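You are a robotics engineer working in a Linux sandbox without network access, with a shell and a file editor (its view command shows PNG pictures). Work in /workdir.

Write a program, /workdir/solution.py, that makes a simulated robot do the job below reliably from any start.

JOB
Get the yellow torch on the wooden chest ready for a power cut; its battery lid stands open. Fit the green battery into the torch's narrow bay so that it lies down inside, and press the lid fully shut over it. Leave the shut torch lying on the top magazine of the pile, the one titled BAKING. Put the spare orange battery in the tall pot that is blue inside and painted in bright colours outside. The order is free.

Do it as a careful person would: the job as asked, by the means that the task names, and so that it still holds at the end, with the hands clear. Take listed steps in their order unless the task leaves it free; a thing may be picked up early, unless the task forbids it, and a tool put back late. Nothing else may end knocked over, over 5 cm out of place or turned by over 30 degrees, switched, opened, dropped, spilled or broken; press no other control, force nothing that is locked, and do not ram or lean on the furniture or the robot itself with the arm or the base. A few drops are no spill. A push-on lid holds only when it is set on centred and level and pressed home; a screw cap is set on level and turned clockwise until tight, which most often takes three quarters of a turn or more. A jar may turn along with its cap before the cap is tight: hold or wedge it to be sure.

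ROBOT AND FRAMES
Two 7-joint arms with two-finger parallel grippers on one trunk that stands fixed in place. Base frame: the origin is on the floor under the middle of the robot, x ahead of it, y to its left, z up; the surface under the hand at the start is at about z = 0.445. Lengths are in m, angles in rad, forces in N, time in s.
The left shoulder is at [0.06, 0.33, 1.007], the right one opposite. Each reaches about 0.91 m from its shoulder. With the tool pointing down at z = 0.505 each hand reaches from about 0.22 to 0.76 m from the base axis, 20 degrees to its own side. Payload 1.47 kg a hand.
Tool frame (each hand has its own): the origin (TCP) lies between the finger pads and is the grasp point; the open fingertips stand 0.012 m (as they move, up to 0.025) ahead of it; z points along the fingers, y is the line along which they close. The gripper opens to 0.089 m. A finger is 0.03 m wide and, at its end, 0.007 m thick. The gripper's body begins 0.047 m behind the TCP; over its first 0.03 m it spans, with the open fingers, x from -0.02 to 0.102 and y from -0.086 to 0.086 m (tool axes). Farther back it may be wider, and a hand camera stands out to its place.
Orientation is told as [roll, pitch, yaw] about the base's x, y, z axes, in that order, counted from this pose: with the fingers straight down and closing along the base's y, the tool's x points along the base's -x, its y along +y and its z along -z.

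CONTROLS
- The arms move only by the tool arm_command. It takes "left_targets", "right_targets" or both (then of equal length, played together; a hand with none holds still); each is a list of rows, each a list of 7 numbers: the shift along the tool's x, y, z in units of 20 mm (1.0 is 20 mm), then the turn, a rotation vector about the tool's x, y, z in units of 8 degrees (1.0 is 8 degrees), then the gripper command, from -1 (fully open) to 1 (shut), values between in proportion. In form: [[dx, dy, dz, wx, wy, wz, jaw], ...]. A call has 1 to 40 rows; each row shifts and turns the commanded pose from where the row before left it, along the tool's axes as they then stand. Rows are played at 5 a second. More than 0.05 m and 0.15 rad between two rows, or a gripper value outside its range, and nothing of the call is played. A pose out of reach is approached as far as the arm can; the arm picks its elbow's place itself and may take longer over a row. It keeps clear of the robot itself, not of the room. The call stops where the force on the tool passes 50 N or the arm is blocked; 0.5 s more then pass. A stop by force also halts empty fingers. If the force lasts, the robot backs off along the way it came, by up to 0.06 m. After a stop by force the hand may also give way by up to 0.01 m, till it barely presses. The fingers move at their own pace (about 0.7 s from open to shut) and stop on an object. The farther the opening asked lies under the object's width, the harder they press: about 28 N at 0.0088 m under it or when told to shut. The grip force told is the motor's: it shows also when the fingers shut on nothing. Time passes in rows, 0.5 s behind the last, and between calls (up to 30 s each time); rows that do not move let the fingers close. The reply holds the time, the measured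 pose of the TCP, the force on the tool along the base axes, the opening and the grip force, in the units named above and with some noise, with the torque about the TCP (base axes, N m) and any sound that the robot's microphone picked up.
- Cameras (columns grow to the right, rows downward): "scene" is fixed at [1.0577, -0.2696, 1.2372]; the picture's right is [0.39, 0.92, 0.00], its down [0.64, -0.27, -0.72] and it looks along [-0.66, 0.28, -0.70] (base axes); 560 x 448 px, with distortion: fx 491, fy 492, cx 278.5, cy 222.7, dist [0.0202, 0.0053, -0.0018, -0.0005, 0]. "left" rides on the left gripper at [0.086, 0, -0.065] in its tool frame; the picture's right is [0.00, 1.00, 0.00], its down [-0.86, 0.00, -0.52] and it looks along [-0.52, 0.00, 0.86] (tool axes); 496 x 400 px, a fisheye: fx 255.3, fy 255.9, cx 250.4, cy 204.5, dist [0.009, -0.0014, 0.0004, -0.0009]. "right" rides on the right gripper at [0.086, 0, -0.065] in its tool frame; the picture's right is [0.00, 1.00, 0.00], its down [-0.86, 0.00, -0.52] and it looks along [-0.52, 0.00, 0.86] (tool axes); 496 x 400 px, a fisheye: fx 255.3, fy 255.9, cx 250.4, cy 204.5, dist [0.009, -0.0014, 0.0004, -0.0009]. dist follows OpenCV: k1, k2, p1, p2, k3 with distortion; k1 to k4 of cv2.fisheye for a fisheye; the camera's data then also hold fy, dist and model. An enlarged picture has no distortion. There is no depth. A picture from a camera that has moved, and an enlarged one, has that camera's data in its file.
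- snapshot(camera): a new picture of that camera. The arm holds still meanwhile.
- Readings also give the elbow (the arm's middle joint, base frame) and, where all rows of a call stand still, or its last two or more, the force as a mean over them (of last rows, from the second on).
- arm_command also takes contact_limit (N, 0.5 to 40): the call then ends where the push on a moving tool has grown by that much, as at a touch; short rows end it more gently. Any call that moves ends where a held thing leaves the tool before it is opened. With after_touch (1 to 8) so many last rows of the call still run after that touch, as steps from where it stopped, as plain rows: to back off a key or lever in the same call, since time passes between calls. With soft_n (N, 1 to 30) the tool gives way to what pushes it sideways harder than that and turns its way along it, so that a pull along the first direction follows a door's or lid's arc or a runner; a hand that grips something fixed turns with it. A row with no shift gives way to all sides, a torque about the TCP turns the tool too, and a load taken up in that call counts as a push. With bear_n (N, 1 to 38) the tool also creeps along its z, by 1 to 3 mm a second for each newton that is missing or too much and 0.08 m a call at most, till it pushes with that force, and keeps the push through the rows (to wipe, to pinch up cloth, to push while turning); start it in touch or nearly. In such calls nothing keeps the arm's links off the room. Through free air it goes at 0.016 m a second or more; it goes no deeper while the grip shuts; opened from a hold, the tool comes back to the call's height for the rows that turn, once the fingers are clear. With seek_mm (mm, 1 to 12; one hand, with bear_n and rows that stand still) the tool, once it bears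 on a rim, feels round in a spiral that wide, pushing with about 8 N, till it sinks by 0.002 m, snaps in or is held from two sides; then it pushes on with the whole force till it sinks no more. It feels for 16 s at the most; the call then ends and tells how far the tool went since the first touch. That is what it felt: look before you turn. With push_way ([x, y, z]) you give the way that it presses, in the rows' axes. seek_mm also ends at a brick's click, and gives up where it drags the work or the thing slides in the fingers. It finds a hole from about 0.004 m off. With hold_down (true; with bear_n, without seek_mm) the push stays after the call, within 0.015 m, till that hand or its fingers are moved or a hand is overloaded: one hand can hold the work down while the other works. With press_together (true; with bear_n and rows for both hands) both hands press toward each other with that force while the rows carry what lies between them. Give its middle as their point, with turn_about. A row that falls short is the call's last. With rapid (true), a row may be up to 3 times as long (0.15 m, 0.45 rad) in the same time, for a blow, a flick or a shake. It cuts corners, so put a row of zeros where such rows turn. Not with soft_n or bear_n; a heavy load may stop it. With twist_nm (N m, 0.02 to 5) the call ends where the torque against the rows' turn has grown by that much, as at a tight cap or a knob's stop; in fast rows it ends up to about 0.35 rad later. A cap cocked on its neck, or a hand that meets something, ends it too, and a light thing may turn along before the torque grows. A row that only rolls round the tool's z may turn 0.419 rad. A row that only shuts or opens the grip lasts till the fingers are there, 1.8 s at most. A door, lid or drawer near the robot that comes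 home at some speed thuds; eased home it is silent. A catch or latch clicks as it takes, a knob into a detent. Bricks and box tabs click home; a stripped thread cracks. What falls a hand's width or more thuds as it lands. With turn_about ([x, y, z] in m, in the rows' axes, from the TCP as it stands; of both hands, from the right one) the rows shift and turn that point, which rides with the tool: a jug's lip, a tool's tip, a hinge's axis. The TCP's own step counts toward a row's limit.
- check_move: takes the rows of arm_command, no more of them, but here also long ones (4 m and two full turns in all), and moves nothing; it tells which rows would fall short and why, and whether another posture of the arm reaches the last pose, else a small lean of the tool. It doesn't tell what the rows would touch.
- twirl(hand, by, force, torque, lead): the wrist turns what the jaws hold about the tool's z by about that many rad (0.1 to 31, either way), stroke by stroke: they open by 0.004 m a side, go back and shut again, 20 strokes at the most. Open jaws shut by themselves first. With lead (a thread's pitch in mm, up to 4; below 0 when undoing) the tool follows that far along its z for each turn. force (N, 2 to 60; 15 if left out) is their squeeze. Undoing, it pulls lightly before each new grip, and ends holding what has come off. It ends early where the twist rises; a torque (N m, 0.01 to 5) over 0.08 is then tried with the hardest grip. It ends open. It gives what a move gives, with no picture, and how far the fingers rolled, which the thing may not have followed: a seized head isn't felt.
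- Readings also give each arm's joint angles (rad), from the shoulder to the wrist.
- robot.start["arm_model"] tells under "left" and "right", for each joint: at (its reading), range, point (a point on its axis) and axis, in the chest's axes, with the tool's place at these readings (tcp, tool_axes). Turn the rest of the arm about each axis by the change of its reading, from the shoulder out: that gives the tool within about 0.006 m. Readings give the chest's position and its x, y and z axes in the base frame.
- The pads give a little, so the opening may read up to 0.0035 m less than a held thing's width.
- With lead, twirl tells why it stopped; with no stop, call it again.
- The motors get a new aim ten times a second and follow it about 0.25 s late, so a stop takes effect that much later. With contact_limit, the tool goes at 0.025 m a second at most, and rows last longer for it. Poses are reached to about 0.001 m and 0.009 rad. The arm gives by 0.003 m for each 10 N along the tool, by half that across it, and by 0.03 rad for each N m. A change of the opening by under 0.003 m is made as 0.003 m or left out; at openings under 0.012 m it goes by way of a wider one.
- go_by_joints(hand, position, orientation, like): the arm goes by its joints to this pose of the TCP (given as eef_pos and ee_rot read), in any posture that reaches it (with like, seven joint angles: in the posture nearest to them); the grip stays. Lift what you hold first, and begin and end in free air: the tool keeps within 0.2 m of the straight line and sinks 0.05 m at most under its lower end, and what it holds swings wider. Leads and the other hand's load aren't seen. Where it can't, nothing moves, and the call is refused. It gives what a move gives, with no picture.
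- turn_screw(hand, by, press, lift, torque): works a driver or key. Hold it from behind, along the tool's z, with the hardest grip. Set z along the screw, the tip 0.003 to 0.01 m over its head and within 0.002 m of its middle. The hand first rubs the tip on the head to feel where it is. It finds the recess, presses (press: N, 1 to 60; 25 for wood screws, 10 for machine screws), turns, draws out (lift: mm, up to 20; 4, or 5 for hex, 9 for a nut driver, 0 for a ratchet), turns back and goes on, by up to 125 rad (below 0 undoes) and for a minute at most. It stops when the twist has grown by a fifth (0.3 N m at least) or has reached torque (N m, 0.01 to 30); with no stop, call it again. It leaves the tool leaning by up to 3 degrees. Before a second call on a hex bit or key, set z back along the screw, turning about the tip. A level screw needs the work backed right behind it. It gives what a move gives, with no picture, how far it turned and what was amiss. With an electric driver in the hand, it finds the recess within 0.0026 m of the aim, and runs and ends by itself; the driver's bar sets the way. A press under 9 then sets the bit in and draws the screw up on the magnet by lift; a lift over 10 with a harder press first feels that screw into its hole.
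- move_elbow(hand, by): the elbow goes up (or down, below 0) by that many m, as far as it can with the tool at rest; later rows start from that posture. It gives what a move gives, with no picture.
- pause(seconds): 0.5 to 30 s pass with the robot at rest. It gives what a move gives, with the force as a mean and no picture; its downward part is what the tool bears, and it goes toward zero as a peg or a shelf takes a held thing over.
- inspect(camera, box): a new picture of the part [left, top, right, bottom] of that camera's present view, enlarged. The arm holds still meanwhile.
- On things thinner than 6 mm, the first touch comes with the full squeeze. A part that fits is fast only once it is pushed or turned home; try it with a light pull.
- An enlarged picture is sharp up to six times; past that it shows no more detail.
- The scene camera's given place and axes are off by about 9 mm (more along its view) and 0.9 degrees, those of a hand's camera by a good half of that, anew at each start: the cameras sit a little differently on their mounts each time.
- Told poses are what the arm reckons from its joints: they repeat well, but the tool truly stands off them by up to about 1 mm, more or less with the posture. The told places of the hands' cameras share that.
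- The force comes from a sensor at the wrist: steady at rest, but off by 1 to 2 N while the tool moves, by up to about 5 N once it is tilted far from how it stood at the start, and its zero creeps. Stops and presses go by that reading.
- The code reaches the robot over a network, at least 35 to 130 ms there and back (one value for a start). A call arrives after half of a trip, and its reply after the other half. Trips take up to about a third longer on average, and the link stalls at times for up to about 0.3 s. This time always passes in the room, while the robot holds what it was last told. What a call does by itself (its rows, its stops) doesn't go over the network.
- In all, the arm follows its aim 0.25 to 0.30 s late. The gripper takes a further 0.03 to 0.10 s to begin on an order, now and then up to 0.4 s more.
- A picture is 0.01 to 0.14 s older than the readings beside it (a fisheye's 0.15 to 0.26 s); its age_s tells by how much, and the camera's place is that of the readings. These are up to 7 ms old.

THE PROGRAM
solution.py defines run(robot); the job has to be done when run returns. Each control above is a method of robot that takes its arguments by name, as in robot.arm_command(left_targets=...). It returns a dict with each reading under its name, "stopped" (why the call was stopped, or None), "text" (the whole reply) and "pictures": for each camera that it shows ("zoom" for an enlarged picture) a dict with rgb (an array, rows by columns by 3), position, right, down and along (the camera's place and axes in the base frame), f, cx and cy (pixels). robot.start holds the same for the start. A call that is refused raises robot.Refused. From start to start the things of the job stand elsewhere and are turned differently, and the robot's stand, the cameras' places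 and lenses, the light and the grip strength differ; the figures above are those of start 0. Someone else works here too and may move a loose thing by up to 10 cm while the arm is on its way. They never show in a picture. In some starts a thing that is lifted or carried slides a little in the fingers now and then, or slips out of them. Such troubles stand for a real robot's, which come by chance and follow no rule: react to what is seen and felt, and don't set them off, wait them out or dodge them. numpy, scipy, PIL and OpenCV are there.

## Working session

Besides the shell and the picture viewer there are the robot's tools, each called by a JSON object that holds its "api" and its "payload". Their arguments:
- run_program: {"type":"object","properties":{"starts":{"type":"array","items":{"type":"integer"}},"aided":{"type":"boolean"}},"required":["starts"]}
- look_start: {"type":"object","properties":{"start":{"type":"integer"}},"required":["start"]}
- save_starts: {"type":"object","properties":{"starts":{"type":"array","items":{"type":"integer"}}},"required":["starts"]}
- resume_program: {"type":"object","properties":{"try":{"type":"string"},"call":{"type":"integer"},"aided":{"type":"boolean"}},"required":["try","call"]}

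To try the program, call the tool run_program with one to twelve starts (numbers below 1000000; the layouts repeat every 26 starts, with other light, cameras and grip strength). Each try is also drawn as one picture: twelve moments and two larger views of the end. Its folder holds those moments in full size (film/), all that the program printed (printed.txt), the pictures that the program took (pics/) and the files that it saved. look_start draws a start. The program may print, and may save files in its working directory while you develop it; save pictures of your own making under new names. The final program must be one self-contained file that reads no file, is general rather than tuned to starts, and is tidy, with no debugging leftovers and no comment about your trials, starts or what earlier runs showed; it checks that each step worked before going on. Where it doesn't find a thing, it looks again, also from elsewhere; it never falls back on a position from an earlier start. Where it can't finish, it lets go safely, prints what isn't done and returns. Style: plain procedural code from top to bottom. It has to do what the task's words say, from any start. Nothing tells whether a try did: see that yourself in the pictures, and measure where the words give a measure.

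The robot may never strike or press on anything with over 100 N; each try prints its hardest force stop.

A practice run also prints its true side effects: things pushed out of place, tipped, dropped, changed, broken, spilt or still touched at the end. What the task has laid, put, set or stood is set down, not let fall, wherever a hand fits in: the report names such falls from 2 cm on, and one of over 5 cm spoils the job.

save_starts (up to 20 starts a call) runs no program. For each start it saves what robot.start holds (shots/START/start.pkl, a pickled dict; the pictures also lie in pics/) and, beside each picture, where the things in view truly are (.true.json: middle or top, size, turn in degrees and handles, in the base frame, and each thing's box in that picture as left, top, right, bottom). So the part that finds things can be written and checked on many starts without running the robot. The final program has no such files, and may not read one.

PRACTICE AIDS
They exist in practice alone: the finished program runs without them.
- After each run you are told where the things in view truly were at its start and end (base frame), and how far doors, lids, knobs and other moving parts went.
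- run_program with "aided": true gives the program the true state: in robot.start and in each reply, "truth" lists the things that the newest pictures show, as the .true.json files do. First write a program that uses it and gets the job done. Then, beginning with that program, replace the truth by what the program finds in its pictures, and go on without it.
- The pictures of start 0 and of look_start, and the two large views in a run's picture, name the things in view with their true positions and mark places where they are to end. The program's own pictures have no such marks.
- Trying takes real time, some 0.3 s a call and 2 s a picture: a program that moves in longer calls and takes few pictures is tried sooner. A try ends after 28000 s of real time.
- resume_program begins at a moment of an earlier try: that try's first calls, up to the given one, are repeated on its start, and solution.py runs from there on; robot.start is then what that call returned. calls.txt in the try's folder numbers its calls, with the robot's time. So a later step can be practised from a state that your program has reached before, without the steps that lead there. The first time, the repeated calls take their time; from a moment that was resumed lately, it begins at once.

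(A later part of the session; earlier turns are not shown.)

{"api": "run_program", "payload": {"starts": [26,27,28,31,34,36,37,38], "aided": true}}

```text
start 26: the program ran to its end; ended at 210 s after 147 calls; force stops 0; side effects: none; picture: runs/017_start26/film.png
truly, at the start (base frame, m): rechargeable battery middle [0.69, -0.061, 0.461], turned -134.0 degrees; battery bay of the torch top [0.489, 0.041, 0.45], turned -114.0 degrees; battery lid of the torch middle [0.534, 0.021, 0.532], turned to 100.0 degrees (shut 0.0, open 100.0); torch middle [0.471, 0.049, 0.473], turned -114.0 degrees; magazine middle [0.519, 0.294, 0.479], turned 91.0 degrees; rechargeable battery middle [0.596, -0.106, 0.461], turned 64.0 degrees; painted pot middle [0.458, -0.235, 0.52], turned 95.0 degrees; magazine middle [0.519, 0.289, 0.471], turned 98.0 degrees; magazine middle [0.519, 0.287, 0.464], turned 90.0 degrees; magazine middle [0.519, 0.294, 0.456], turned 96.0 degrees; magazine middle [0.519, 0.29, 0.449], turned 94.0 degrees; chest lid middle [0.54, 0.24, 0.428], turned to -0.0 degrees (shut 0.0, open 98.0); torch switch middle [0.436, 0.065, 0.51], turned to -0.0 degrees (shut 0.0, open 50.0)
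truly, at the end (base frame, m): rechargeable battery middle [0.539, 0.295, 0.504], turned -90.0 degrees; battery bay of the torch top [0.539, 0.291, 0.487], turned -90.0 degrees; battery lid of the torch middle [0.538, 0.291, 0.528], turned to -0.0 degrees (shut 0.0, open 100.0); torch middle [0.519, 0.291, 0.51], turned -90.0 degrees; magazine middle [0.519, 0.294, 0.479], turned 91.0 degrees; rechargeable battery middle [0.459, -0.234, 0.465], turned 62.0 degrees; painted pot middle [0.458, -0.235, 0.52], turned 95.0 degrees; torch switch middle [0.48, 0.291, 0.548], turned to -0.0 degrees (shut 0.0, open 50.0); tv remote power key middle [0.416, 0.55, 0.466], slid to -0.0 (shut 0.0, open 0.002); tv remote channel up key middle [0.452, 0.55, 0.466], slid to -0.0 (shut 0.0, open 0.002); tv remote mute key middle [0.486, 0.55, 0.466], slid to -0.0 (shut 0.0, open 0.002); tv remote middle [0.504, 0.55, 0.455], turned 90.0 degrees; disc player remote play key middle [0.436, 0.64, 0.466], slid to -0.0 (shut 0.0, open 0.002); disc player remote stop key middle [0.472, 0.64, 0.466], slid to -0.0 (shut 0.0, open 0.002); magazine middle [0.519, 0.289, 0.471], turned 98.0 degrees; disc player remote eject key middle [0.506, 0.64, 0.466], slid to -0.0 (shut 0.0, open 0.002)
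truly, parts that move: battery lid of the torch turns from 0 (shut) to 100 (open) degrees: 100 at the start, -0 to 100 on the way, -0 at the end; chest lid turns from 0 (shut) to 98 (open) degrees: -0 at the start, -0 to -0 on the way, -0 at the end; torch switch turns from 0 (shut) to 50 (open) degrees: -0 at the start, -0 to -0 on the way, -0 at the end; tv remote channel up key slides from 0 (shut) to 2 (open) mm: -0 at the start, -0 to -0 on the way, -0 at the end; tv remote mute key slides from 0 (shut) to 2 (open) mm: -0 at the start, -0 to -0 on the way, -0 at the end; tv remote power key slides from 0 (shut) to 2 (open) mm: -0 at the start, -0 to -0 on the way, -0 at the end; disc player remote play key slides from 0 (shut) to 2 (open) mm: -0 at the start, -0 to -0 on the way, -0 at the end; disc player remote stop key slides from 0 (shut) to 2 (open) mm: -0 at the start, -0 to -0 on the way, -0 at the end
done: ['green', 'lid', 'orange', 'torch']

start 27: the program ran to its end; ended at 223 s after 152 calls; force stops 0; side effects: none; picture: runs/017_start27/film.png
truly, at the start (base frame, m): rechargeable battery middle [0.639, -0.116, 0.461], turned 120.0 degrees; battery bay of the torch top [0.489, -0.032, 0.45], turned 95.0 degrees; battery lid of the torch middle [0.44, -0.036, 0.532], turned to 100.0 degrees (shut 0.0, open 100.0); torch middle [0.509, -0.03, 0.473], turned 95.0 degrees; magazine middle [0.435, 0.355, 0.479], turned 91.0 degrees; rechargeable battery middle [0.593, 0.103, 0.461], turned 110.0 degrees; painted pot middle [0.382, -0.243, 0.52], turned 37.0 degrees; torch switch middle [0.548, -0.026, 0.51], turned to -0.0 degrees (shut 0.0, open 50.0); magazine middle [0.435, 0.35, 0.471], turned 98.0 degrees; magazine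 middle [0.435, 0.348, 0.464], turned 90.0 degrees; chest lid middle [0.49, 0.19, 0.428], turned to -0.0 degrees (shut 0.0, open 98.0); magazine middle [0.435, 0.355, 0.456], turned 96.0 degrees; magazine middle [0.435, 0.351, 0.449], turned 94.0 degrees
truly, at the end (base frame, m): rechargeable battery middle [0.415, 0.355, 0.503], turned 90.0 degrees; battery bay of the torch top [0.415, 0.353, 0.487], turned 90.0 degrees; battery lid of the torch middle [0.417, 0.353, 0.528], turned to -0.0 degrees (shut 0.0, open 100.0); torch middle [0.435, 0.353, 0.51], turned 90.0 degrees; magazine middle [0.435, 0.355, 0.479], turned 91.0 degrees; rechargeable battery middle [0.381, -0.243, 0.465], turned 119.0 degrees; painted pot middle [0.382, -0.243, 0.52], turned 37.0 degrees; torch switch middle [0.474, 0.353, 0.548], turned to -0.0 degrees (shut 0.0, open 50.0); magazine middle [0.435, 0.35, 0.471], turned 98.0 degrees; magazine middle [0.435, 0.348, 0.464], turned 90.0 degrees; magazine middle [0.435, 0.355, 0.456], turned 96.0 degrees; tv remote mute key middle [0.402, 0.611, 0.466], slid to -0.0 (shut 0.0, open 0.002); tv remote channel up key middle [0.368, 0.611, 0.466], slid to -0.0 (shut 0.0, open 0.002); magazine middle [0.435, 0.351, 0.449], turned 94.0 degrees; tv remote power key middle [0.332, 0.611, 0.466], slid to -0.0 (shut 0.0, open 0.002); tv remote middle [0.42, 0.611, 0.455], turned 90.0 degrees
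truly, parts that move: battery lid of the torch turns from 0 (shut) to 100 (open) degrees: 100 at the start, -0 to 100 on the way, -0 at the end; torch switch turns from 0 (shut) to 50 (open) degrees: -0 at the start, -0 to -0 on the way, -0 at the end; chest lid turns from 0 (shut) to 98 (open) degrees: -0 at the start, -0 to -0 on the way, -0 at the end; tv remote mute key slides from 0 (shut) to 2 (open) mm: -0 at the start, -0 to -0 on the way, -0 at the end; tv remote channel up key slides from 0 (shut) to 2 (open) mm: -0 at the start, -0 to -0 on the way, -0 at the end; tv remote power key slides from 0 (shut) to 2 (open) mm: -0 at the start, -0 to -0 on the way, -0 at the end; chest hasp turns from 0 (shut) to 150 (open) degrees: 0 at the start, 0 to 0 on the way, 0 at the end
done: ['green', 'lid', 'orange', 'torch']

start 28: the program ran to its end; ended at 454 s after 316 calls; force stops 0; side effects: none; picture: runs/017_start28/film.png
truly, at the start (base frame, m): rechargeable battery middle [0.616, -0.262, 0.461], turned 138.0 degrees; battery bay of the torch top [0.292, -0.071, 0.45], turned 132.0 degrees; battery lid of the torch middle [0.256, -0.104, 0.532], turned to 100.0 degrees (shut 0.0, open 100.0); torch middle [0.307, -0.058, 0.473], turned 132.0 degrees; magazine middle [0.435, 0.198, 0.479], turned 91.0 degrees; rechargeable battery middle [0.523, -0.157, 0.461], turned -97.0 degrees; painted pot middle [0.349, -0.289, 0.52], turned -77.0 degrees; magazine middle [0.435, 0.193, 0.471], turned 98.0 degrees; magazine middle [0.435, 0.191, 0.464], turned 90.0 degrees; magazine middle [0.435, 0.198, 0.456], turned 96.0 degrees; chest lid middle [0.49, 0.19, 0.428], turned to -0.0 degrees (shut 0.0, open 98.0); magazine middle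 [0.435, 0.194, 0.449], turned 94.0 degrees
truly, at the end (base frame, m): rechargeable battery middle [0.417, 0.186, 0.503], turned 120.0 degrees; battery bay of the torch top [0.418, 0.184, 0.487], turned 120.0 degrees; battery lid of the torch middle [0.419, 0.185, 0.528], turned to -0.0 degrees (shut 0.0, open 100.0); torch middle [0.435, 0.194, 0.51], turned 120.0 degrees; magazine middle [0.435, 0.198, 0.479], turned 91.0 degrees; rechargeable battery middle [0.349, -0.285, 0.465], turned -95.0 degrees; painted pot middle [0.349, -0.289, 0.52], turned -77.0 degrees; tv remote mute key middle [0.402, 0.454, 0.466], slid to -0.0 (shut 0.0, open 0.002); tv remote channel up key middle [0.368, 0.454, 0.466], slid to -0.0 (shut 0.0, open 0.002); tv remote power key middle [0.332, 0.454, 0.466], slid to -0.0 (shut 0.0, open 0.002); disc player remote stop key middle [0.388, 0.544, 0.466], slid to -0.0 (shut 0.0, open 0.002); disc player remote eject key middle [0.422, 0.544, 0.466], slid to -0.0 (shut 0.0, open 0.002); disc player remote play key middle [0.352, 0.544, 0.466], slid to -0.0 (shut 0.0, open 0.002); tv remote middle [0.42, 0.454, 0.455], turned 90.0 degrees; torch switch middle [0.468, 0.214, 0.548], turned to -0.0 degrees (shut 0.0, open 50.0); disc player remote middle [0.44, 0.544, 0.455], turned 90.0 degrees
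truly, parts that move: battery lid of the torch turns from 0 (shut) to 100 (open) degrees: 100 at the start, -0 to 100 on the way, -0 at the end; chest lid turns from 0 (shut) to 98 (open) degrees: -0 at the start, -0 to -0 on the way, -0 at the end; torch switch turns from 0 (shut) to 50 (open) degrees: -0 at the start, -0 to -0 on the way, -0 at the end; tv remote mute key slides from 0 (shut) to 2 (open) mm: -0 at the start, -0 to -0 on the way, -0 at the end; tv remote channel up key slides from 0 (shut) to 2 (open) mm: -0 at the start, -0 to -0 on the way, -0 at the end; tv remote power key slides from 0 (shut) to 2 (open) mm: -0 at the start, -0 to -0 on the way, -0 at the end; disc player remote eject key slides from 0 (shut) to 2 (open) mm: -0 at the start, -0 to -0 on the way, -0 at the end; disc player remote stop key slides from 0 (shut) to 2 (open) mm: -0 at the start, -0 to -0 on the way, -0 at the end
pot_orange: the orange is not where it was
fit_green: the fingers did not close on the torch
fit_green: the fingers did not close on the torch
fit_green: the fingers did not close on the torch
fit_green: the fingers did not close on the torch
fit_green: the torch has moved
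done: ['green', 'lid', 'orange', 'torch']

start 31: the program ran to its end; ended at 232 s after 154 calls; force stops 0; side effects: none; picture: runs/017_start31/film.png
truly, at the start (base frame, m): rechargeable battery middle [0.674, -0.307, 0.461], turned -60.0 degrees; battery bay of the torch top [0.534, -0.086, 0.45], turned -74.0 degrees; battery lid of the torch middle [0.581, -0.072, 0.532], turned to 100.0 degrees (shut 0.0, open 100.0); torch middle [0.514, -0.091, 0.473], turned -74.0 degrees; magazine middle [0.545, 0.194, 0.479], turned 91.0 degrees; rechargeable battery middle [0.516, -0.243, 0.461], turned 115.0 degrees; painted pot middle [0.313, -0.183, 0.52], turned 151.0 degrees; torch switch middle [0.477, -0.101, 0.51], turned to -0.0 degrees (shut 0.0, open 50.0); magazine middle [0.545, 0.189, 0.471], turned 98.0 degrees; magazine middle [0.545, 0.187, 0.464], turned 90.0 degrees
truly, at the end (base frame, m): rechargeable battery middle [0.567, 0.193, 0.503], turned -91.0 degrees; battery bay of the torch top [0.567, 0.194, 0.487], turned -90.0 degrees; battery lid of the torch middle [0.565, 0.194, 0.528], turned to -0.0 degrees (shut 0.0, open 100.0); torch middle [0.547, 0.194, 0.51], turned -90.0 degrees; magazine middle [0.545, 0.194, 0.479], turned 91.0 degrees; rechargeable battery middle [0.314, -0.18, 0.465], turned 120.0 degrees; painted pot middle [0.313, -0.183, 0.52], turned 151.0 degrees; tv remote power key middle [0.442, 0.45, 0.466], slid to -0.0 (shut 0.0, open 0.002); tv remote channel up key middle [0.478, 0.45, 0.466], slid to -0.0 (shut 0.0, open 0.002); disc player remote play key middle [0.462, 0.54, 0.466], slid to -0.0 (shut 0.0, open 0.002); tv remote mute key middle [0.512, 0.45, 0.466], slid to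 -0.0 (shut 0.0, open 0.002); disc player remote stop key middle [0.498, 0.54, 0.466], slid to -0.0 (shut 0.0, open 0.002); disc player remote eject key middle [0.532, 0.54, 0.466], slid to -0.0 (shut 0.0, open 0.002); tv remote middle [0.53, 0.45, 0.455], turned 90.0 degrees; torch switch middle [0.508, 0.194, 0.548], turned to -0.0 degrees (shut 0.0, open 50.0); disc player remote middle [0.55, 0.54, 0.455], turned 90.0 degrees
truly, parts that move: battery lid of the torch turns from 0 (shut) to 100 (open) degrees: 100 at the start, -0 to 100 on the way, -0 at the end; torch switch turns from 0 (shut) to 50 (open) degrees: -0 at the start, -0 to -0 on the way, -0 at the end; chest lid turns from 0 (shut) to 98 (open) degrees: -0 at the start, -0 to -0 on the way, -0 at the end; tv remote power key slides from 0 (shut) to 2 (open) mm: -0 at the start, -0 to -0 on the way, -0 at the end; tv remote channel up key slides from 0 (shut) to 2 (open) mm: -0 at the start, -0 to -0 on the way, -0 at the end; tv remote mute key slides from 0 (shut) to 2 (open) mm: -0 at the start, -0 to -0 on the way, -0 at the end; disc player remote play key slides from 0 (shut) to 2 (open) mm: -0 at the start, -0 to -0 on the way, -0 at the end; disc player remote stop key slides from 0 (shut) to 2 (open) mm: -0 at the start, -0 to -0 on the way, -0 at the end
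done: ['green', 'lid', 'orange', 'torch']

start 34: the program ran to its end; ended at 389 s after 287 calls; force stops 0; side effects: none; picture: runs/017_start34/film.png
truly, at the start (base frame, m): rechargeable battery middle [0.52, -0.205, 0.461], turned -17.0 degrees; battery bay of the torch top [0.708, -0.126, 0.45], turned -169.0 degrees; battery lid of the torch middle [0.717, -0.173, 0.532], turned to 100.0 degrees (shut 0.0, open 100.0); torch middle [0.704, -0.106, 0.473], turned -169.0 degrees; magazine middle [0.485, 0.265, 0.479], turned 91.0 degrees; rechargeable battery middle [0.642, -0.002, 0.461], turned -108.0 degrees; painted pot middle [0.385, -0.021, 0.52], turned 30.0 degrees; magazine middle [0.485, 0.26, 0.471], turned 98.0 degrees; magazine middle [0.485, 0.258, 0.464], turned 90.0 degrees; magazine middle [0.485, 0.265, 0.456], turned 96.0 degrees; magazine middle [0.485, 0.261, 0.449], turned 94.0 degrees; chest lid middle [0.54, 0.14, 0.428], turned to -0.0 degrees (shut 0.0, open 98.0); torch switch middle [0.696, -0.068, 0.51], turned to -0.0 degrees (shut 0.0, open 50.0)
truly, at the end (base frame, m): rechargeable battery middle [0.671, -0.169, 0.466], turned -154.0 degrees; battery bay of the torch top [0.668, -0.17, 0.45], turned -154.0 degrees; battery lid of the torch middle [0.668, -0.171, 0.506], turned to 20.8 degrees (shut 0.0, open 100.0); torch middle [0.659, -0.152, 0.473], turned -154.0 degrees; magazine middle [0.485, 0.265, 0.479], turned 91.0 degrees; rechargeable battery middle [0.386, -0.02, 0.465], turned -121.0 degrees; painted pot middle [0.385, -0.021, 0.52], turned 30.0 degrees; tv remote power key middle [0.382, 0.521, 0.466], slid to -0.0 (shut 0.0, open 0.002); tv remote channel up key middle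 [0.418, 0.521, 0.466], slid to -0.0 (shut 0.0, open 0.002); tv remote mute key middle [0.452, 0.521, 0.466], slid to -0.0 (shut 0.0, open 0.002); tv remote middle [0.47, 0.521, 0.455], turned 90.0 degrees; disc player remote play key middle [0.402, 0.611, 0.466], slid to -0.0 (shut 0.0, open 0.002); disc player remote stop key middle [0.438, 0.611, 0.466], slid to -0.0 (shut 0.0, open 0.002); disc player remote middle [0.49, 0.611, 0.455], turned 90.0 degrees; magazine middle [0.485, 0.26, 0.471], turned 98.0 degrees; magazine middle [0.485, 0.258, 0.464], turned 90.0 degrees
truly, parts that move: battery lid of the torch turns from 0 (shut) to 100 (open) degrees: 100 at the start, 20.8 to 100 on the way, 20.8 at the end; chest lid turns from 0 (shut) to 98 (open) degrees: -0 at the start, -0 to -0 on the way, -0 at the end; torch switch turns from 0 (shut) to 50 (open) degrees: -0 at the start, -0 to -0 on the way, -0 at the end; tv remote mute key slides from 0 (shut) to 2 (open) mm: -0 at the start, -0 to -0 on the way, -0 at the end; tv remote channel up key slides from 0 (shut) to 2 (open) mm: -0 at the start, -0 to -0 on the way, -0 at the end; tv remote power key slides from 0 (shut) to 2 (open) mm: -0 at the start, -0 to -0 on the way, -0 at the end; disc player remote play key slides from 0 (shut) to 2 (open) mm: -0 at the start, -0 to -0 on the way, -0 at the end; disc player remote stop key slides from 0 (shut) to 2 (open) mm: -0 at the start, -0 to -0 on the way, -0 at the end
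fit_green: the torch has moved
shut_lid: the torch is not where it was
shut_lid: the torch is not where it was
shut_lid: the torch is not where it was
shut_lid: the torch is not where it was
shut_lid: the torch is not where it was
shut_lid: the torch is not where it was
shut_lid: the torch is not where it was
shut_lid: the torch is not where it was
done: ['green', 'orange']

start 36: the program ran to its end; ended at 558 s after 404 calls; force stops 0; side effects: none; picture: runs/017_start36/film.png
truly, at the start (base frame, m): rechargeable battery middle [0.535, -0.227, 0.461], turned -129.0 degrees; battery bay of the torch top [0.589, -0.084, 0.45], turned -74.0 degrees; battery lid of the torch middle [0.636, -0.07, 0.532], turned to 100.0 degrees (shut 0.0, open 100.0); torch middle [0.569, -0.089, 0.473], turned -74.0 degrees; magazine middle [0.535, 0.166, 0.479], turned 91.0 degrees; rechargeable battery middle [0.719, -0.144, 0.461], turned -125.0 degrees; painted pot middle [0.414, -0.181, 0.52], turned 92.0 degrees; magazine middle [0.535, 0.161, 0.471], turned 98.0 degrees; torch switch middle [0.532, -0.1, 0.51], turned to -0.0 degrees (shut 0.0, open 50.0); magazine middle [0.535, 0.159, 0.464], turned 90.0 degrees; magazine middle [0.535, 0.166, 0.456], turned 96.0 degrees; magazine middle [0.535, 0.162, 0.449], turned 94.0 degrees
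truly, at the end (base frame, m): rechargeable battery middle [0.535, -0.227, 0.461], turned -129.0 degrees; battery bay of the torch top [0.638, -0.101, 0.45], turned -58.0 degrees; battery lid of the torch middle [0.68, -0.075, 0.532], turned to 100.0 degrees (shut 0.0, open 100.0); torch middle [0.622, -0.112, 0.473], turned -58.0 degrees; magazine middle [0.535, 0.166, 0.479], turned 91.0 degrees; rechargeable battery middle [0.411, -0.184, 0.465], turned -119.0 degrees; painted pot middle [0.414, -0.181, 0.52], turned 92.0 degrees; tv remote power key middle [0.432, 0.422, 0.466], slid to -0.0 (shut 0.0, open 0.002); disc player remote play key middle [0.452, 0.512, 0.466], slid to -0.0 (shut 0.0, open 0.002); tv remote channel up key middle [0.468, 0.422, 0.466], slid to -0.0 (shut 0.0, open 0.002); disc player remote stop key middle [0.488, 0.512, 0.466], slid to -0.0 (shut 0.0, open 0.002); tv remote mute key middle [0.502, 0.422, 0.466], slid to -0.0 (shut 0.0, open 0.002); disc player remote eject key middle [0.522, 0.512, 0.466], slid to -0.0 (shut 0.0, open 0.002); tv remote middle [0.52, 0.422, 0.455], turned 90.0 degrees; disc player remote middle [0.54, 0.512, 0.455], turned 90.0 degrees
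truly, parts that move: battery lid of the torch turns from 0 (shut) to 100 (open) degrees: 100 at the start, 100 to 100 on the way, 100 at the end; torch switch turns from 0 (shut) to 50 (open) degrees: -0 at the start, -0 to -0 on the way, -0 at the end; tv remote power key slides from 0 (shut) to 2 (open) mm: -0 at the start, -0 to -0 on the way, -0 at the end; tv remote channel up key slides from 0 (shut) to 2 (open) mm: -0 at the start, -0 to -0 on the way, -0 at the end; chest lid turns from 0 (shut) to 98 (open) degrees: -0 at the start, -0 to -0 on the way, -0 at the end; tv remote mute key slides from 0 (shut) to 2 (open) mm: -0 at the start, -0 to -0 on the way, -0 at the end; disc player remote play key slides from 0 (shut) to 2 (open) mm: -0 at the start, -0 to -0 on the way, -0 at the end; disc player remote stop key slides from 0 (shut) to 2 (open) mm: -0 at the start, -0 to -0 on the way, -0 at the end
pot_orange: the orange slipped out of the fingers
pot_orange: the orange slipped out of the fingers
fit_green: the fingers did not close on the torch
fit_green: the fingers met something beside the torch
fit_green: the fingers did not close on the torch
fit_green: the fingers did not close on the torch
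fit_green: the fingers did not close on the torch
fit_green: the fingers did not close on the torch
fit_green: the fingers did not close on the torch
fit_green: the fingers did not close on the torch
done: ['orange']

start 37: the program ran to its end; ended at 387 s after 289 calls; force stops 0; side effects: none; picture: runs/017_start37/film.png
truly, at the start (base frame, m): rechargeable battery middle [0.653, -0.135, 0.461], turned 149.0 degrees; battery bay of the torch top [0.464, -0.161, 0.45], turned -18.0 degrees; battery lid of the torch middle [0.478, -0.115, 0.532], turned to 100.0 degrees (shut 0.0, open 100.0); torch middle [0.457, -0.18, 0.473], turned -18.0 degrees; magazine middle [0.369, 0.194, 0.479], turned 91.0 degrees; rechargeable battery middle [0.639, -0.279, 0.461], turned 101.0 degrees; painted pot middle [0.293, -0.127, 0.52], turned 114.0 degrees; torch switch middle [0.446, -0.217, 0.51], turned to -0.0 degrees (shut 0.0, open 50.0)
truly, at the end (base frame, m): rechargeable battery middle [0.466, -0.161, 0.466], turned -18.0 degrees; battery bay of the torch top [0.464, -0.161, 0.45], turned -18.0 degrees; battery lid of the torch middle [0.479, -0.114, 0.532], turned to 100.0 degrees (shut 0.0, open 100.0); torch middle [0.458, -0.18, 0.473], turned -18.0 degrees; magazine middle [0.369, 0.194, 0.479], turned 91.0 degrees; rechargeable battery middle [0.293, -0.127, 0.465], turned 89.0 degrees; painted pot middle [0.293, -0.127, 0.52], turned 114.0 degrees; tv remote mute key middle [0.336, 0.45, 0.466], slid to -0.0 (shut 0.0, open 0.002); disc player remote eject key middle [0.356, 0.54, 0.466], slid to -0.0 (shut 0.0, open 0.002); tv remote channel up key middle [0.302, 0.45, 0.466], slid to -0.0 (shut 0.0, open 0.002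); tv remote middle [0.354, 0.45, 0.455], turned 90.0 degrees; disc player remote stop key middle [0.322, 0.54, 0.466], slid to -0.0 (shut 0.0, open 0.002); disc player remote middle [0.374, 0.54, 0.455], turned 90.0 degrees; tv remote power key middle [0.266, 0.45, 0.466], slid to -0.0 (shut 0.0, open 0.002); disc player remote play key middle [0.286, 0.54, 0.466], slid to -0.0 (shut 0.0, open 0.002); torch switch middle [0.446, -0.216, 0.51], turned to -0.0 degrees (shut 0.0, open 50.0)
truly, parts that move: battery lid of the torch turns from 0 (shut) to 100 (open) degrees: 100 at the start, 100 to 100 on the way, 100 at the end; torch switch turns from 0 (shut) to 50 (open) degrees: -0 at the start, -0 to -0 on the way, -0 at the end; chest lid turns from 0 (shut) to 98 (open) degrees: -0 at the start, -0 to -0 on the way, -0 at the end; tv remote mute key slides from 0 (shut) to 2 (open) mm: -0 at the start, -0 to -0 on the way, -0 at the end; tv remote channel up key slides from 0 (shut) to 2 (open) mm: -0 at the start, -0 to -0 on the way, -0 at the end; tv remote power key slides from 0 (shut) to 2 (open) mm: -0 at the start, -0 to -0 on the way, -0 at the end; disc player remote eject key slides from 0 (shut) to 2 (open) mm: -0 at the start, -0 to -0 on the way, -0 at the end; disc player remote stop key slides from 0 (shut) to 2 (open) mm: -0 at the start, -0 to -0 on the way, -0 at the end
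fit_green: the right hand finds no way
fit_green: the right hand fell short
fit_green: the right hand fell short
fit_green: the right hand fell short
fit_green: the right hand fell short
fit_green: the right hand fell short
fit_green: the right hand fell short
fit_green: the right hand fell short
done: ['orange']

start 38: the program ran to its end; ended at 230 s after 150 calls; force stops 0; side effects: none; picture: runs/017_start38/film.png
truly, at the start (base frame, m): rechargeable battery middle [0.642, -0.12, 0.461], turned 137.0 degrees; battery bay of the torch top [0.531, 0.075, 0.45], turned 9.0 degrees; battery lid of the torch middle [0.523, 0.123, 0.532], turned to 100.0 degrees (shut 0.0, open 100.0); torch middle [0.534, 0.055, 0.473], turned 9.0 degrees; magazine middle [0.485, 0.358, 0.479], turned 91.0 degrees; rechargeable battery middle [0.47, -0.209, 0.461], turned -130.0 degrees; painted pot middle [0.38, -0.023, 0.52], turned -139.0 degrees; magazine middle [0.485, 0.353, 0.471], turned 98.0 degrees; magazine middle [0.485, 0.351, 0.464], turned 90.0 degrees; magazine middle [0.485, 0.358, 0.456], turned 96.0 degrees; magazine middle [0.485, 0.354, 0.449], turned 94.0 degrees; chest lid middle [0.54, 0.19, 0.428], turned to -0.0 degrees (shut 0.0, open 98.0); torch switch middle [0.54, 0.017, 0.51], turned to -0.0 degrees (shut 0.0, open 50.0)
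truly, at the end (base frame, m): rechargeable battery middle [0.488, 0.378, 0.503], turned 0.0 degrees; battery bay of the torch top [0.485, 0.378, 0.487], turned 0.0 degrees; battery lid of the torch middle [0.485, 0.377, 0.528], turned to -0.0 degrees (shut 0.0, open 100.0); torch middle [0.485, 0.358, 0.51], turned 0.0 degrees; magazine middle [0.485, 0.358, 0.479], turned 91.0 degrees; rechargeable battery middle [0.378, -0.026, 0.465], turned -119.0 degrees; painted pot middle [0.38, -0.023, 0.52], turned -139.0 degrees; torch switch middle [0.484, 0.319, 0.548], turned to -0.0 degrees (shut 0.0, open 50.0); magazine middle [0.485, 0.353, 0.471], turned 98.0 degrees; magazine middle [0.485, 0.351, 0.464], turned 90.0 degrees; tv remote channel up key middle [0.418, 0.614, 0.466], slid to -0.0 (shut 0.0, open 0.002); tv remote power key middle [0.382, 0.614, 0.466], slid to -0.0 (shut 0.0, open 0.002); magazine middle [0.485, 0.358, 0.456], turned 96.0 degrees; tv remote mute key middle [0.452, 0.614, 0.466], slid to -0.0 (shut 0.0, open 0.002); magazine middle [0.485, 0.354, 0.449], turned 94.0 degrees; tv remote middle [0.47, 0.614, 0.455], turned 90.0 degrees
truly, parts that move: battery lid of the torch turns from 0 (shut) to 100 (open) degrees: 100 at the start, -0 to 100 on the way, -0 at the end; chest lid turns from 0 (shut) to 98 (open) degrees: -0 at the start, -0 to -0 on the way, -0 at the end; torch switch turns from 0 (shut) to 50 (open) degrees: -0 at the start, -0 to -0 on the way, -0 at the end; tv remote mute key slides from 0 (shut) to 2 (open) mm: -0 at the start, -0 to -0 on the way, -0 at the end; tv remote channel up key slides from 0 (shut) to 2 (open) mm: -0 at the start, -0 to -0 on the way, -0 at the end; tv remote power key slides from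 0 (shut) to 2 (open) mm: -0 at the start, -0 to -0 on the way, -0 at the end; chest hasp turns from 0 (shut) to 150 (open) degrees: 0 at the start, 0 to 0 on the way, 0 at the end
done: ['green', 'lid', 'orange', 'torch']
```

```bash
cd /workdir && ls && ls dev && wc -l dev/p*.py && cat dev/p0_head.py dev/p1_cam.py
```

```text
dev
dev_bak1
pics
runs
shots
solution.py
start0
build.py
collect.py
g.py
lg.sh
lib0.py
m1.png
m2.png
montage.py
mp.py
p0_head.py
p1_cam.py
p2_find.py
p3_room.py
p4_look.py
p5_task.py
t_b.py
t_c.py
t_cal.py
t_cal2.py
t_e.py
t_find.py
t_ov.py
t_plan.py
t_v.py
t_x.py
truth.py
wrap.py
x_lift.py
x_lift2.py
x_off.py
  134 dev/p0_head.py
  133 dev/p1_cam.py
  184 dev/p2_find.py
  223 dev/p3_room.py
  112 dev/p4_look.py
  467 dev/p5_task.py
 1253 total
"""Fit the green battery into the torch, shut the lid, lay the torch on the magazines, pot the spare battery.

A pose is [x, y, z, yaw, roll, pitch] in the base frame. A battery's own x points to its plus end, the torch's
from its head to the lid's hinge, where the bay is marked plus. A hand at the same yaw lies along the thing,
with its camera over the minus end or the head.
"""
from functools import partial
from itertools import product

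import cv2
import numpy as np
from scipy.ndimage import maximum_filter1d
from scipy.optimize import least_squares
from scipy.spatial.transform import Rotation

# The chest's top and the part of it that is searched (x from, x to, y from, y to).
TABLE = 0.445
AREA = (0.20, 0.86, -0.44, 0.56)

# Battery: its radius, half its length, the label's radius, and the edges of the label's two stripes along it.
CELL_RADIUS = 0.0166
CELL_HALF = 0.0305
LABEL_RADIUS = 0.0170
STRIPES = ((-0.0244, -0.0226), (0.0092, 0.0112))

# Torch, measured from the middle of its underside.
BODY_HALF = 0.0275
BAY_MIDDLE = 0.020
BAY_HALF = (0.033, 0.0197)
RIM = 0.041
HINGE = np.array([0.061, 0.0, 0.045])
LID_LENGTH = 0.081
LID_OPEN = np.radians(100)

# Pot and magazine pile.
POT_RADIUS = 0.056
POT_TAPER = 0.133
POT_TOP = TABLE + 0.150
PILE_HALF = (0.145, 0.1075)
PILE_HEIGHT = 0.0375

# The height of each thing's own origin while it lies on the chest.
REST = {'pile': TABLE + PILE_HEIGHT, 'pot': POT_TOP, 'torch': TABLE,
        'green': TABLE + 0.0157, 'orange': TABLE + 0.0157}

# Hands: their side, the height at which they clear everything, and the poses from which the left one surveys.
SIDE = {'left': 1, 'right': -1}
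OPEN = 0.089
HIGH = 0.66
PARK = (0.40, 0.46, 0.85, 1.6)
SURVEY = ((0.44, 0.20, 0.82, 0.45), (0.50, 0.0, 0.72, 1.9), (0.56, 0.17, 0.77, 3.5), (0.46, 0.24, 0.71, 4.7))

# A thing counts as seen from this score on.
SEEN = {'pile': 0.5, 'pot': 0.55, 'torch': 0.72, 'green': 0.72, 'orange': 0.72}

now = {}     # the newest readings
aim = {}     # each hand's commanded pose
jaws = {}    # each hand's commanded opening
mounts = {}  # each hand camera's offset from its told place
loads = {}   # for a hand that holds something: its name and its pose in the hand
things = {}  # the pose of each thing that stands or lies free
heard = set()
done = set()


# ---------------------------------------------------------------- geometry

def turn_of(pose):
    return Rotation.from_euler('ZXY', pose[3:]).as_matrix()


def placed(pose, points):
    """Points of a thing's own frame in the base frame."""
    return np.asarray(points) @ turn_of(pose).T + pose[:3]


def within(pose, points):
    """Base-frame points in a thing's own frame."""
    return (np.asarray(points) - pose[:3]) @ turn_of(pose)


def chained(frame, pose):
    """A pose given in a thing's own frame, in the base frame."""
    pose = np.asarray(pose, float)
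    return np.r_[placed(frame, pose[:3]), Rotation.from_matrix(turn_of(frame) @ turn_of(pose)).as_euler('ZXY')]


def relative(frame, pose):
    """A base-frame pose in a thing's own frame."""
    return np.r_[within(frame, pose[:3]), Rotation.from_matrix(turn_of(frame).T @ turn_of(pose)).as_euler('ZXY')]


def inverse(pose):
    return relative(pose, np.zeros(6))


def upright(point, yaw=0.0):
    return np.r_[point, yaw, 0.0, 0.0]


def at_height(pose, height):
    return np.r_[pose[:2], height, pose[3:]]


def apart(first, second):
    """How far two poses lie apart, counting a turn by what it moves a point 5 cm out."""
    change = relative(first, second)
    return np.linalg.norm(change[:3]) + 0.05 * np.linalg.norm(change[3:])


def nearest_turn(angle, reference):
    """The same angle, wound by whole turns to lie nearest the reference."""
    return angle + 2 * np.pi * np.round((reference - angle) / (2 * np.pi))


def lattice(*ranges):
    return np.stack(np.meshgrid(*ranges, indexing='ij'), axis=-1).reshape(-1, len(ranges))


def ring(radius, count=24):
    angles = np.arange(count) * 2 * np.pi / count
    return radius * np.stack([np.cos(angles), np.sin(angles), 0 * angles], axis=1)


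def arcs(stations, angles):
    """Points on a battery's skin at stations along it and angles from its top."""
    x, angle = lattice(stations, angles).T
    return np.stack([x, LABEL_RADIUS * np.sin(angle), LABEL_RADIUS * np.cos(angle)], axis=1)


def on_lid(angle, along, above=0.0, across=0.0):
    """A point of the lid, opened by that angle, in the torch's frame."""
    return HINGE + [above * np.sin(angle) - along * np.cos(angle), across,
                    above * np.cos(angle) + along * np.sin(angle)]


# ---------------------------------------------------------------- cameras

def camera_axes(cam):
    return np.stack([cam['right'], cam['down'], cam['along']], axis=1)


def remounted(cam, mount):
    """The camera shifted and turned, in its own axes, by the six numbers of mount."""
    old = camera_axes(cam)
    new = old @ Rotation.from_rotvec(mount[3:]).as_matrix()
    return dict(cam, position=cam['position'] + old @ mount[:3],
                right=new[:, 0], down=new[:, 1], along=new[:, 2])


def project(cam, points):
    """Columns and rows of base-frame points in a picture."""
    local = (np.asarray(points, np.float32) - np.float32(cam['position'])) @ np.float32(camera_axes(cam))
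    x, y, z = local[..., 0], local[..., 1], local[..., 2]
    k = np.float32(cam.get('dist', np.zeros(5)))
    if cam.get('model') == 'fisheye':
        radius = np.maximum(np.hypot(x, y), 1e-9)
        angle = np.arctan2(radius, z)
        s = angle * angle
        scale = angle * (1 + s * (k[0] + s * (k[1] + s * (k[2] + s * k[3])))) / radius
        u, v = x * scale, y * scale
    else:
        z = np.maximum(z, 1e-3)
        x, y = np.clip(x / z, -2, 2), np.clip(y / z, -2, 2)
        s = x * x + y * y
        scale = 1 + s * (k[0] + s * (k[1] + s * k[4]))
        u = x * scale + 2 * k[2] * x * y + k[3] * (s + 2 * x * x)
        v = y * scale + 2 * k[3] * x * y + k[2] * (s + 2 * y * y)
    return np.float32(cam['f'] * u + cam['cx']), np.float32(cam.get('fy', cam['f']) * v + cam['cy'])


def sample(image, cam, points):
    """Values of an image at a two-dimensional array of base-frame points."""
    columns, rows = project(cam, points)
    return cv2.remap(image, columns, rows, cv2.INTER_LINEAR, borderMode=cv2.BORDER_CONSTANT)


def on_level(cam, rays, height):
    """Where rays, given in the camera's axes, meet a level plane."""
    rays = rays @ camera_axes(cam).T
    return cam['position'] + rays * ((height - cam['position'][2]) / rays[:, 2:])


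def level_grid(height, step):
    x, y = np.meshgrid(np.arange(AREA[0], AREA[1], step), np.arange(AREA[2], AREA[3], step), indexing='ij')
    return np.dstack([x, y, np.full_like(x, height)])


def unobstructed(cam):
    """1 where a picture shows the room rather than the hand, its load or the fisheye's rim."""
    rows, columns = np.indices(cam['rgb'].shape[:2])
    if cam.get('model') != 'fisheye':
        return np.ones(rows.shape, np.float32)
    u, v = (columns - cam['cx']) / cam['f'], (rows - cam['cy']) / cam['f']
    seen = np.uint8((np.hypot(u, v) < 1.0) & (v < 0.58))
    for points in cam['in_front']:
        cv2.fillConvexPoly(seen, cv2.convexHull(np.int32(np.stack(project(cam, points), axis=1))), 0)
    return np.float32(cv2.erode(seen, np.ones((9, 9))))


def grain_map(cam, grid):
    """The wood grain seen from straight above, and where there is bare wood."""
    hue, colour, light = cv2.split(cv2.cvtColor(cam['rgb'], cv2.COLOR_RGB2HSV))
    wood = ((hue > 4) & (hue < 20) & (colour > 70)) | (light < 60)
    grey = sample(np.log(np.float32(cam['rgb'][..., 1]) + 30), cam, grid)
    grain = cv2.GaussianBlur(grey, (0, 0), 1.0) - cv2.GaussianBlur(grey, (0, 0), 5.0)
    seen = sample(unobstructed(cam), cam, grid)
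    return np.clip(grain, -0.12, 0.12), sample(np.float32(wood), cam, grid) * seen


def match_grain(first, second, reach, half=22):
    """Cells of one grain map with their shifts in another and the sharpness of each match."""
    matches = []
    edge = half + reach
    wood = cv2.blur(np.minimum(first[1], second[1]), (2 * half + 9,) * 2)
    for i in range(edge, wood.shape[0] - edge, half):
        for j in range(edge, wood.shape[1] - edge, half):
            if wood[i, j] < 0.97:
                continue
            fit = cv2.matchTemplate(second[0][i - edge:i + edge + 1, j - edge:j + edge + 1],
                                    first[0][i - half:i + half + 1, j - half:j + half + 1], cv2.TM_CCOEFF_NORMED)
            a, b = np.unravel_index(fit.argmax(), fit.shape)
            if fit[a, b] < 0.75 or min(a, b) == 0 or max(a, b) == 2 * reach:
                continue
            peak = fit[a - 1:a + 2, b - 1:b + 2]
            slope = np.array([peak[2, 1] - peak[0, 1], peak[1, 2] - peak[1, 0]]) / 2
            cross = (peak[0, 2] + peak[2, 0] - peak[0, 0] - peak[2, 2]) / 4
            bend = np.array([[2 * peak[1, 1] - peak[0, 1] - peak[2, 1], cross],
                             [cross, 2 * peak[1, 1] - peak[1, 0] - peak[1, 2]]])
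            if np.linalg.eigvalsh(bend)[0] > 0.002:
                shift = np.array([a, b]) - reach + np.linalg.solve(bend, slope)
                matches.append(((i, j), shift, np.linalg.cholesky(bend / np.trace(bend))))
    return matches


def find_mount(cams):
    """How a hand's camera sits off its told place: the offset that makes all views of the wood agree."""
    step = 0.001
    grid = level_grid(TABLE, step)
    mount = np.zeros(6)
    for reach in (24, 5):
        views = [remounted(cam, mount) for cam in cams]
        maps = [grain_map(view, grid) for view in views]
        pairs = []
        for a in range(len(cams)):
            for b in range(a):
                matches = match_grain(maps[a], maps[b], reach)
                if matches:
                    here = np.array([grid[cell] for cell, _, _ in matches])
                    there = here + step * np.array([[*shift, 0] for _, shift, _ in matches])
                    pairs.append((a, (here - views[a]['position']) @ camera_axes(views[a]),
                                  b, (there - views[b]['position']) @ camera_axes(views[b]),
                                  np.array([weight for _, _, weight in matches])))

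        def misfit(trial):
            moved = [remounted(cam, trial) for cam in cams]
            errors = [trial / np.repeat([0.006, 0.012], 3)]
            for a, rays_a, b, rays_b, weights in pairs:
                apart = on_level(moved[a], rays_a, TABLE) - on_level(moved[b], rays_b, TABLE)
                errors.append(np.einsum('ni,nij->nj', apart[:, :2], weights).ravel() / 0.0005)
            return np.concatenate(errors)

        for loss in ('soft_l1', 'cauchy'):
            result = least_squares(misfit, mount, loss=loss, x_scale=0.003)
            mount = result.x
    agreeing = int((np.abs(result.fun[6:]).reshape(-1, 2).max(axis=1, initial=0) < 2).sum())
    return mount, agreeing
```

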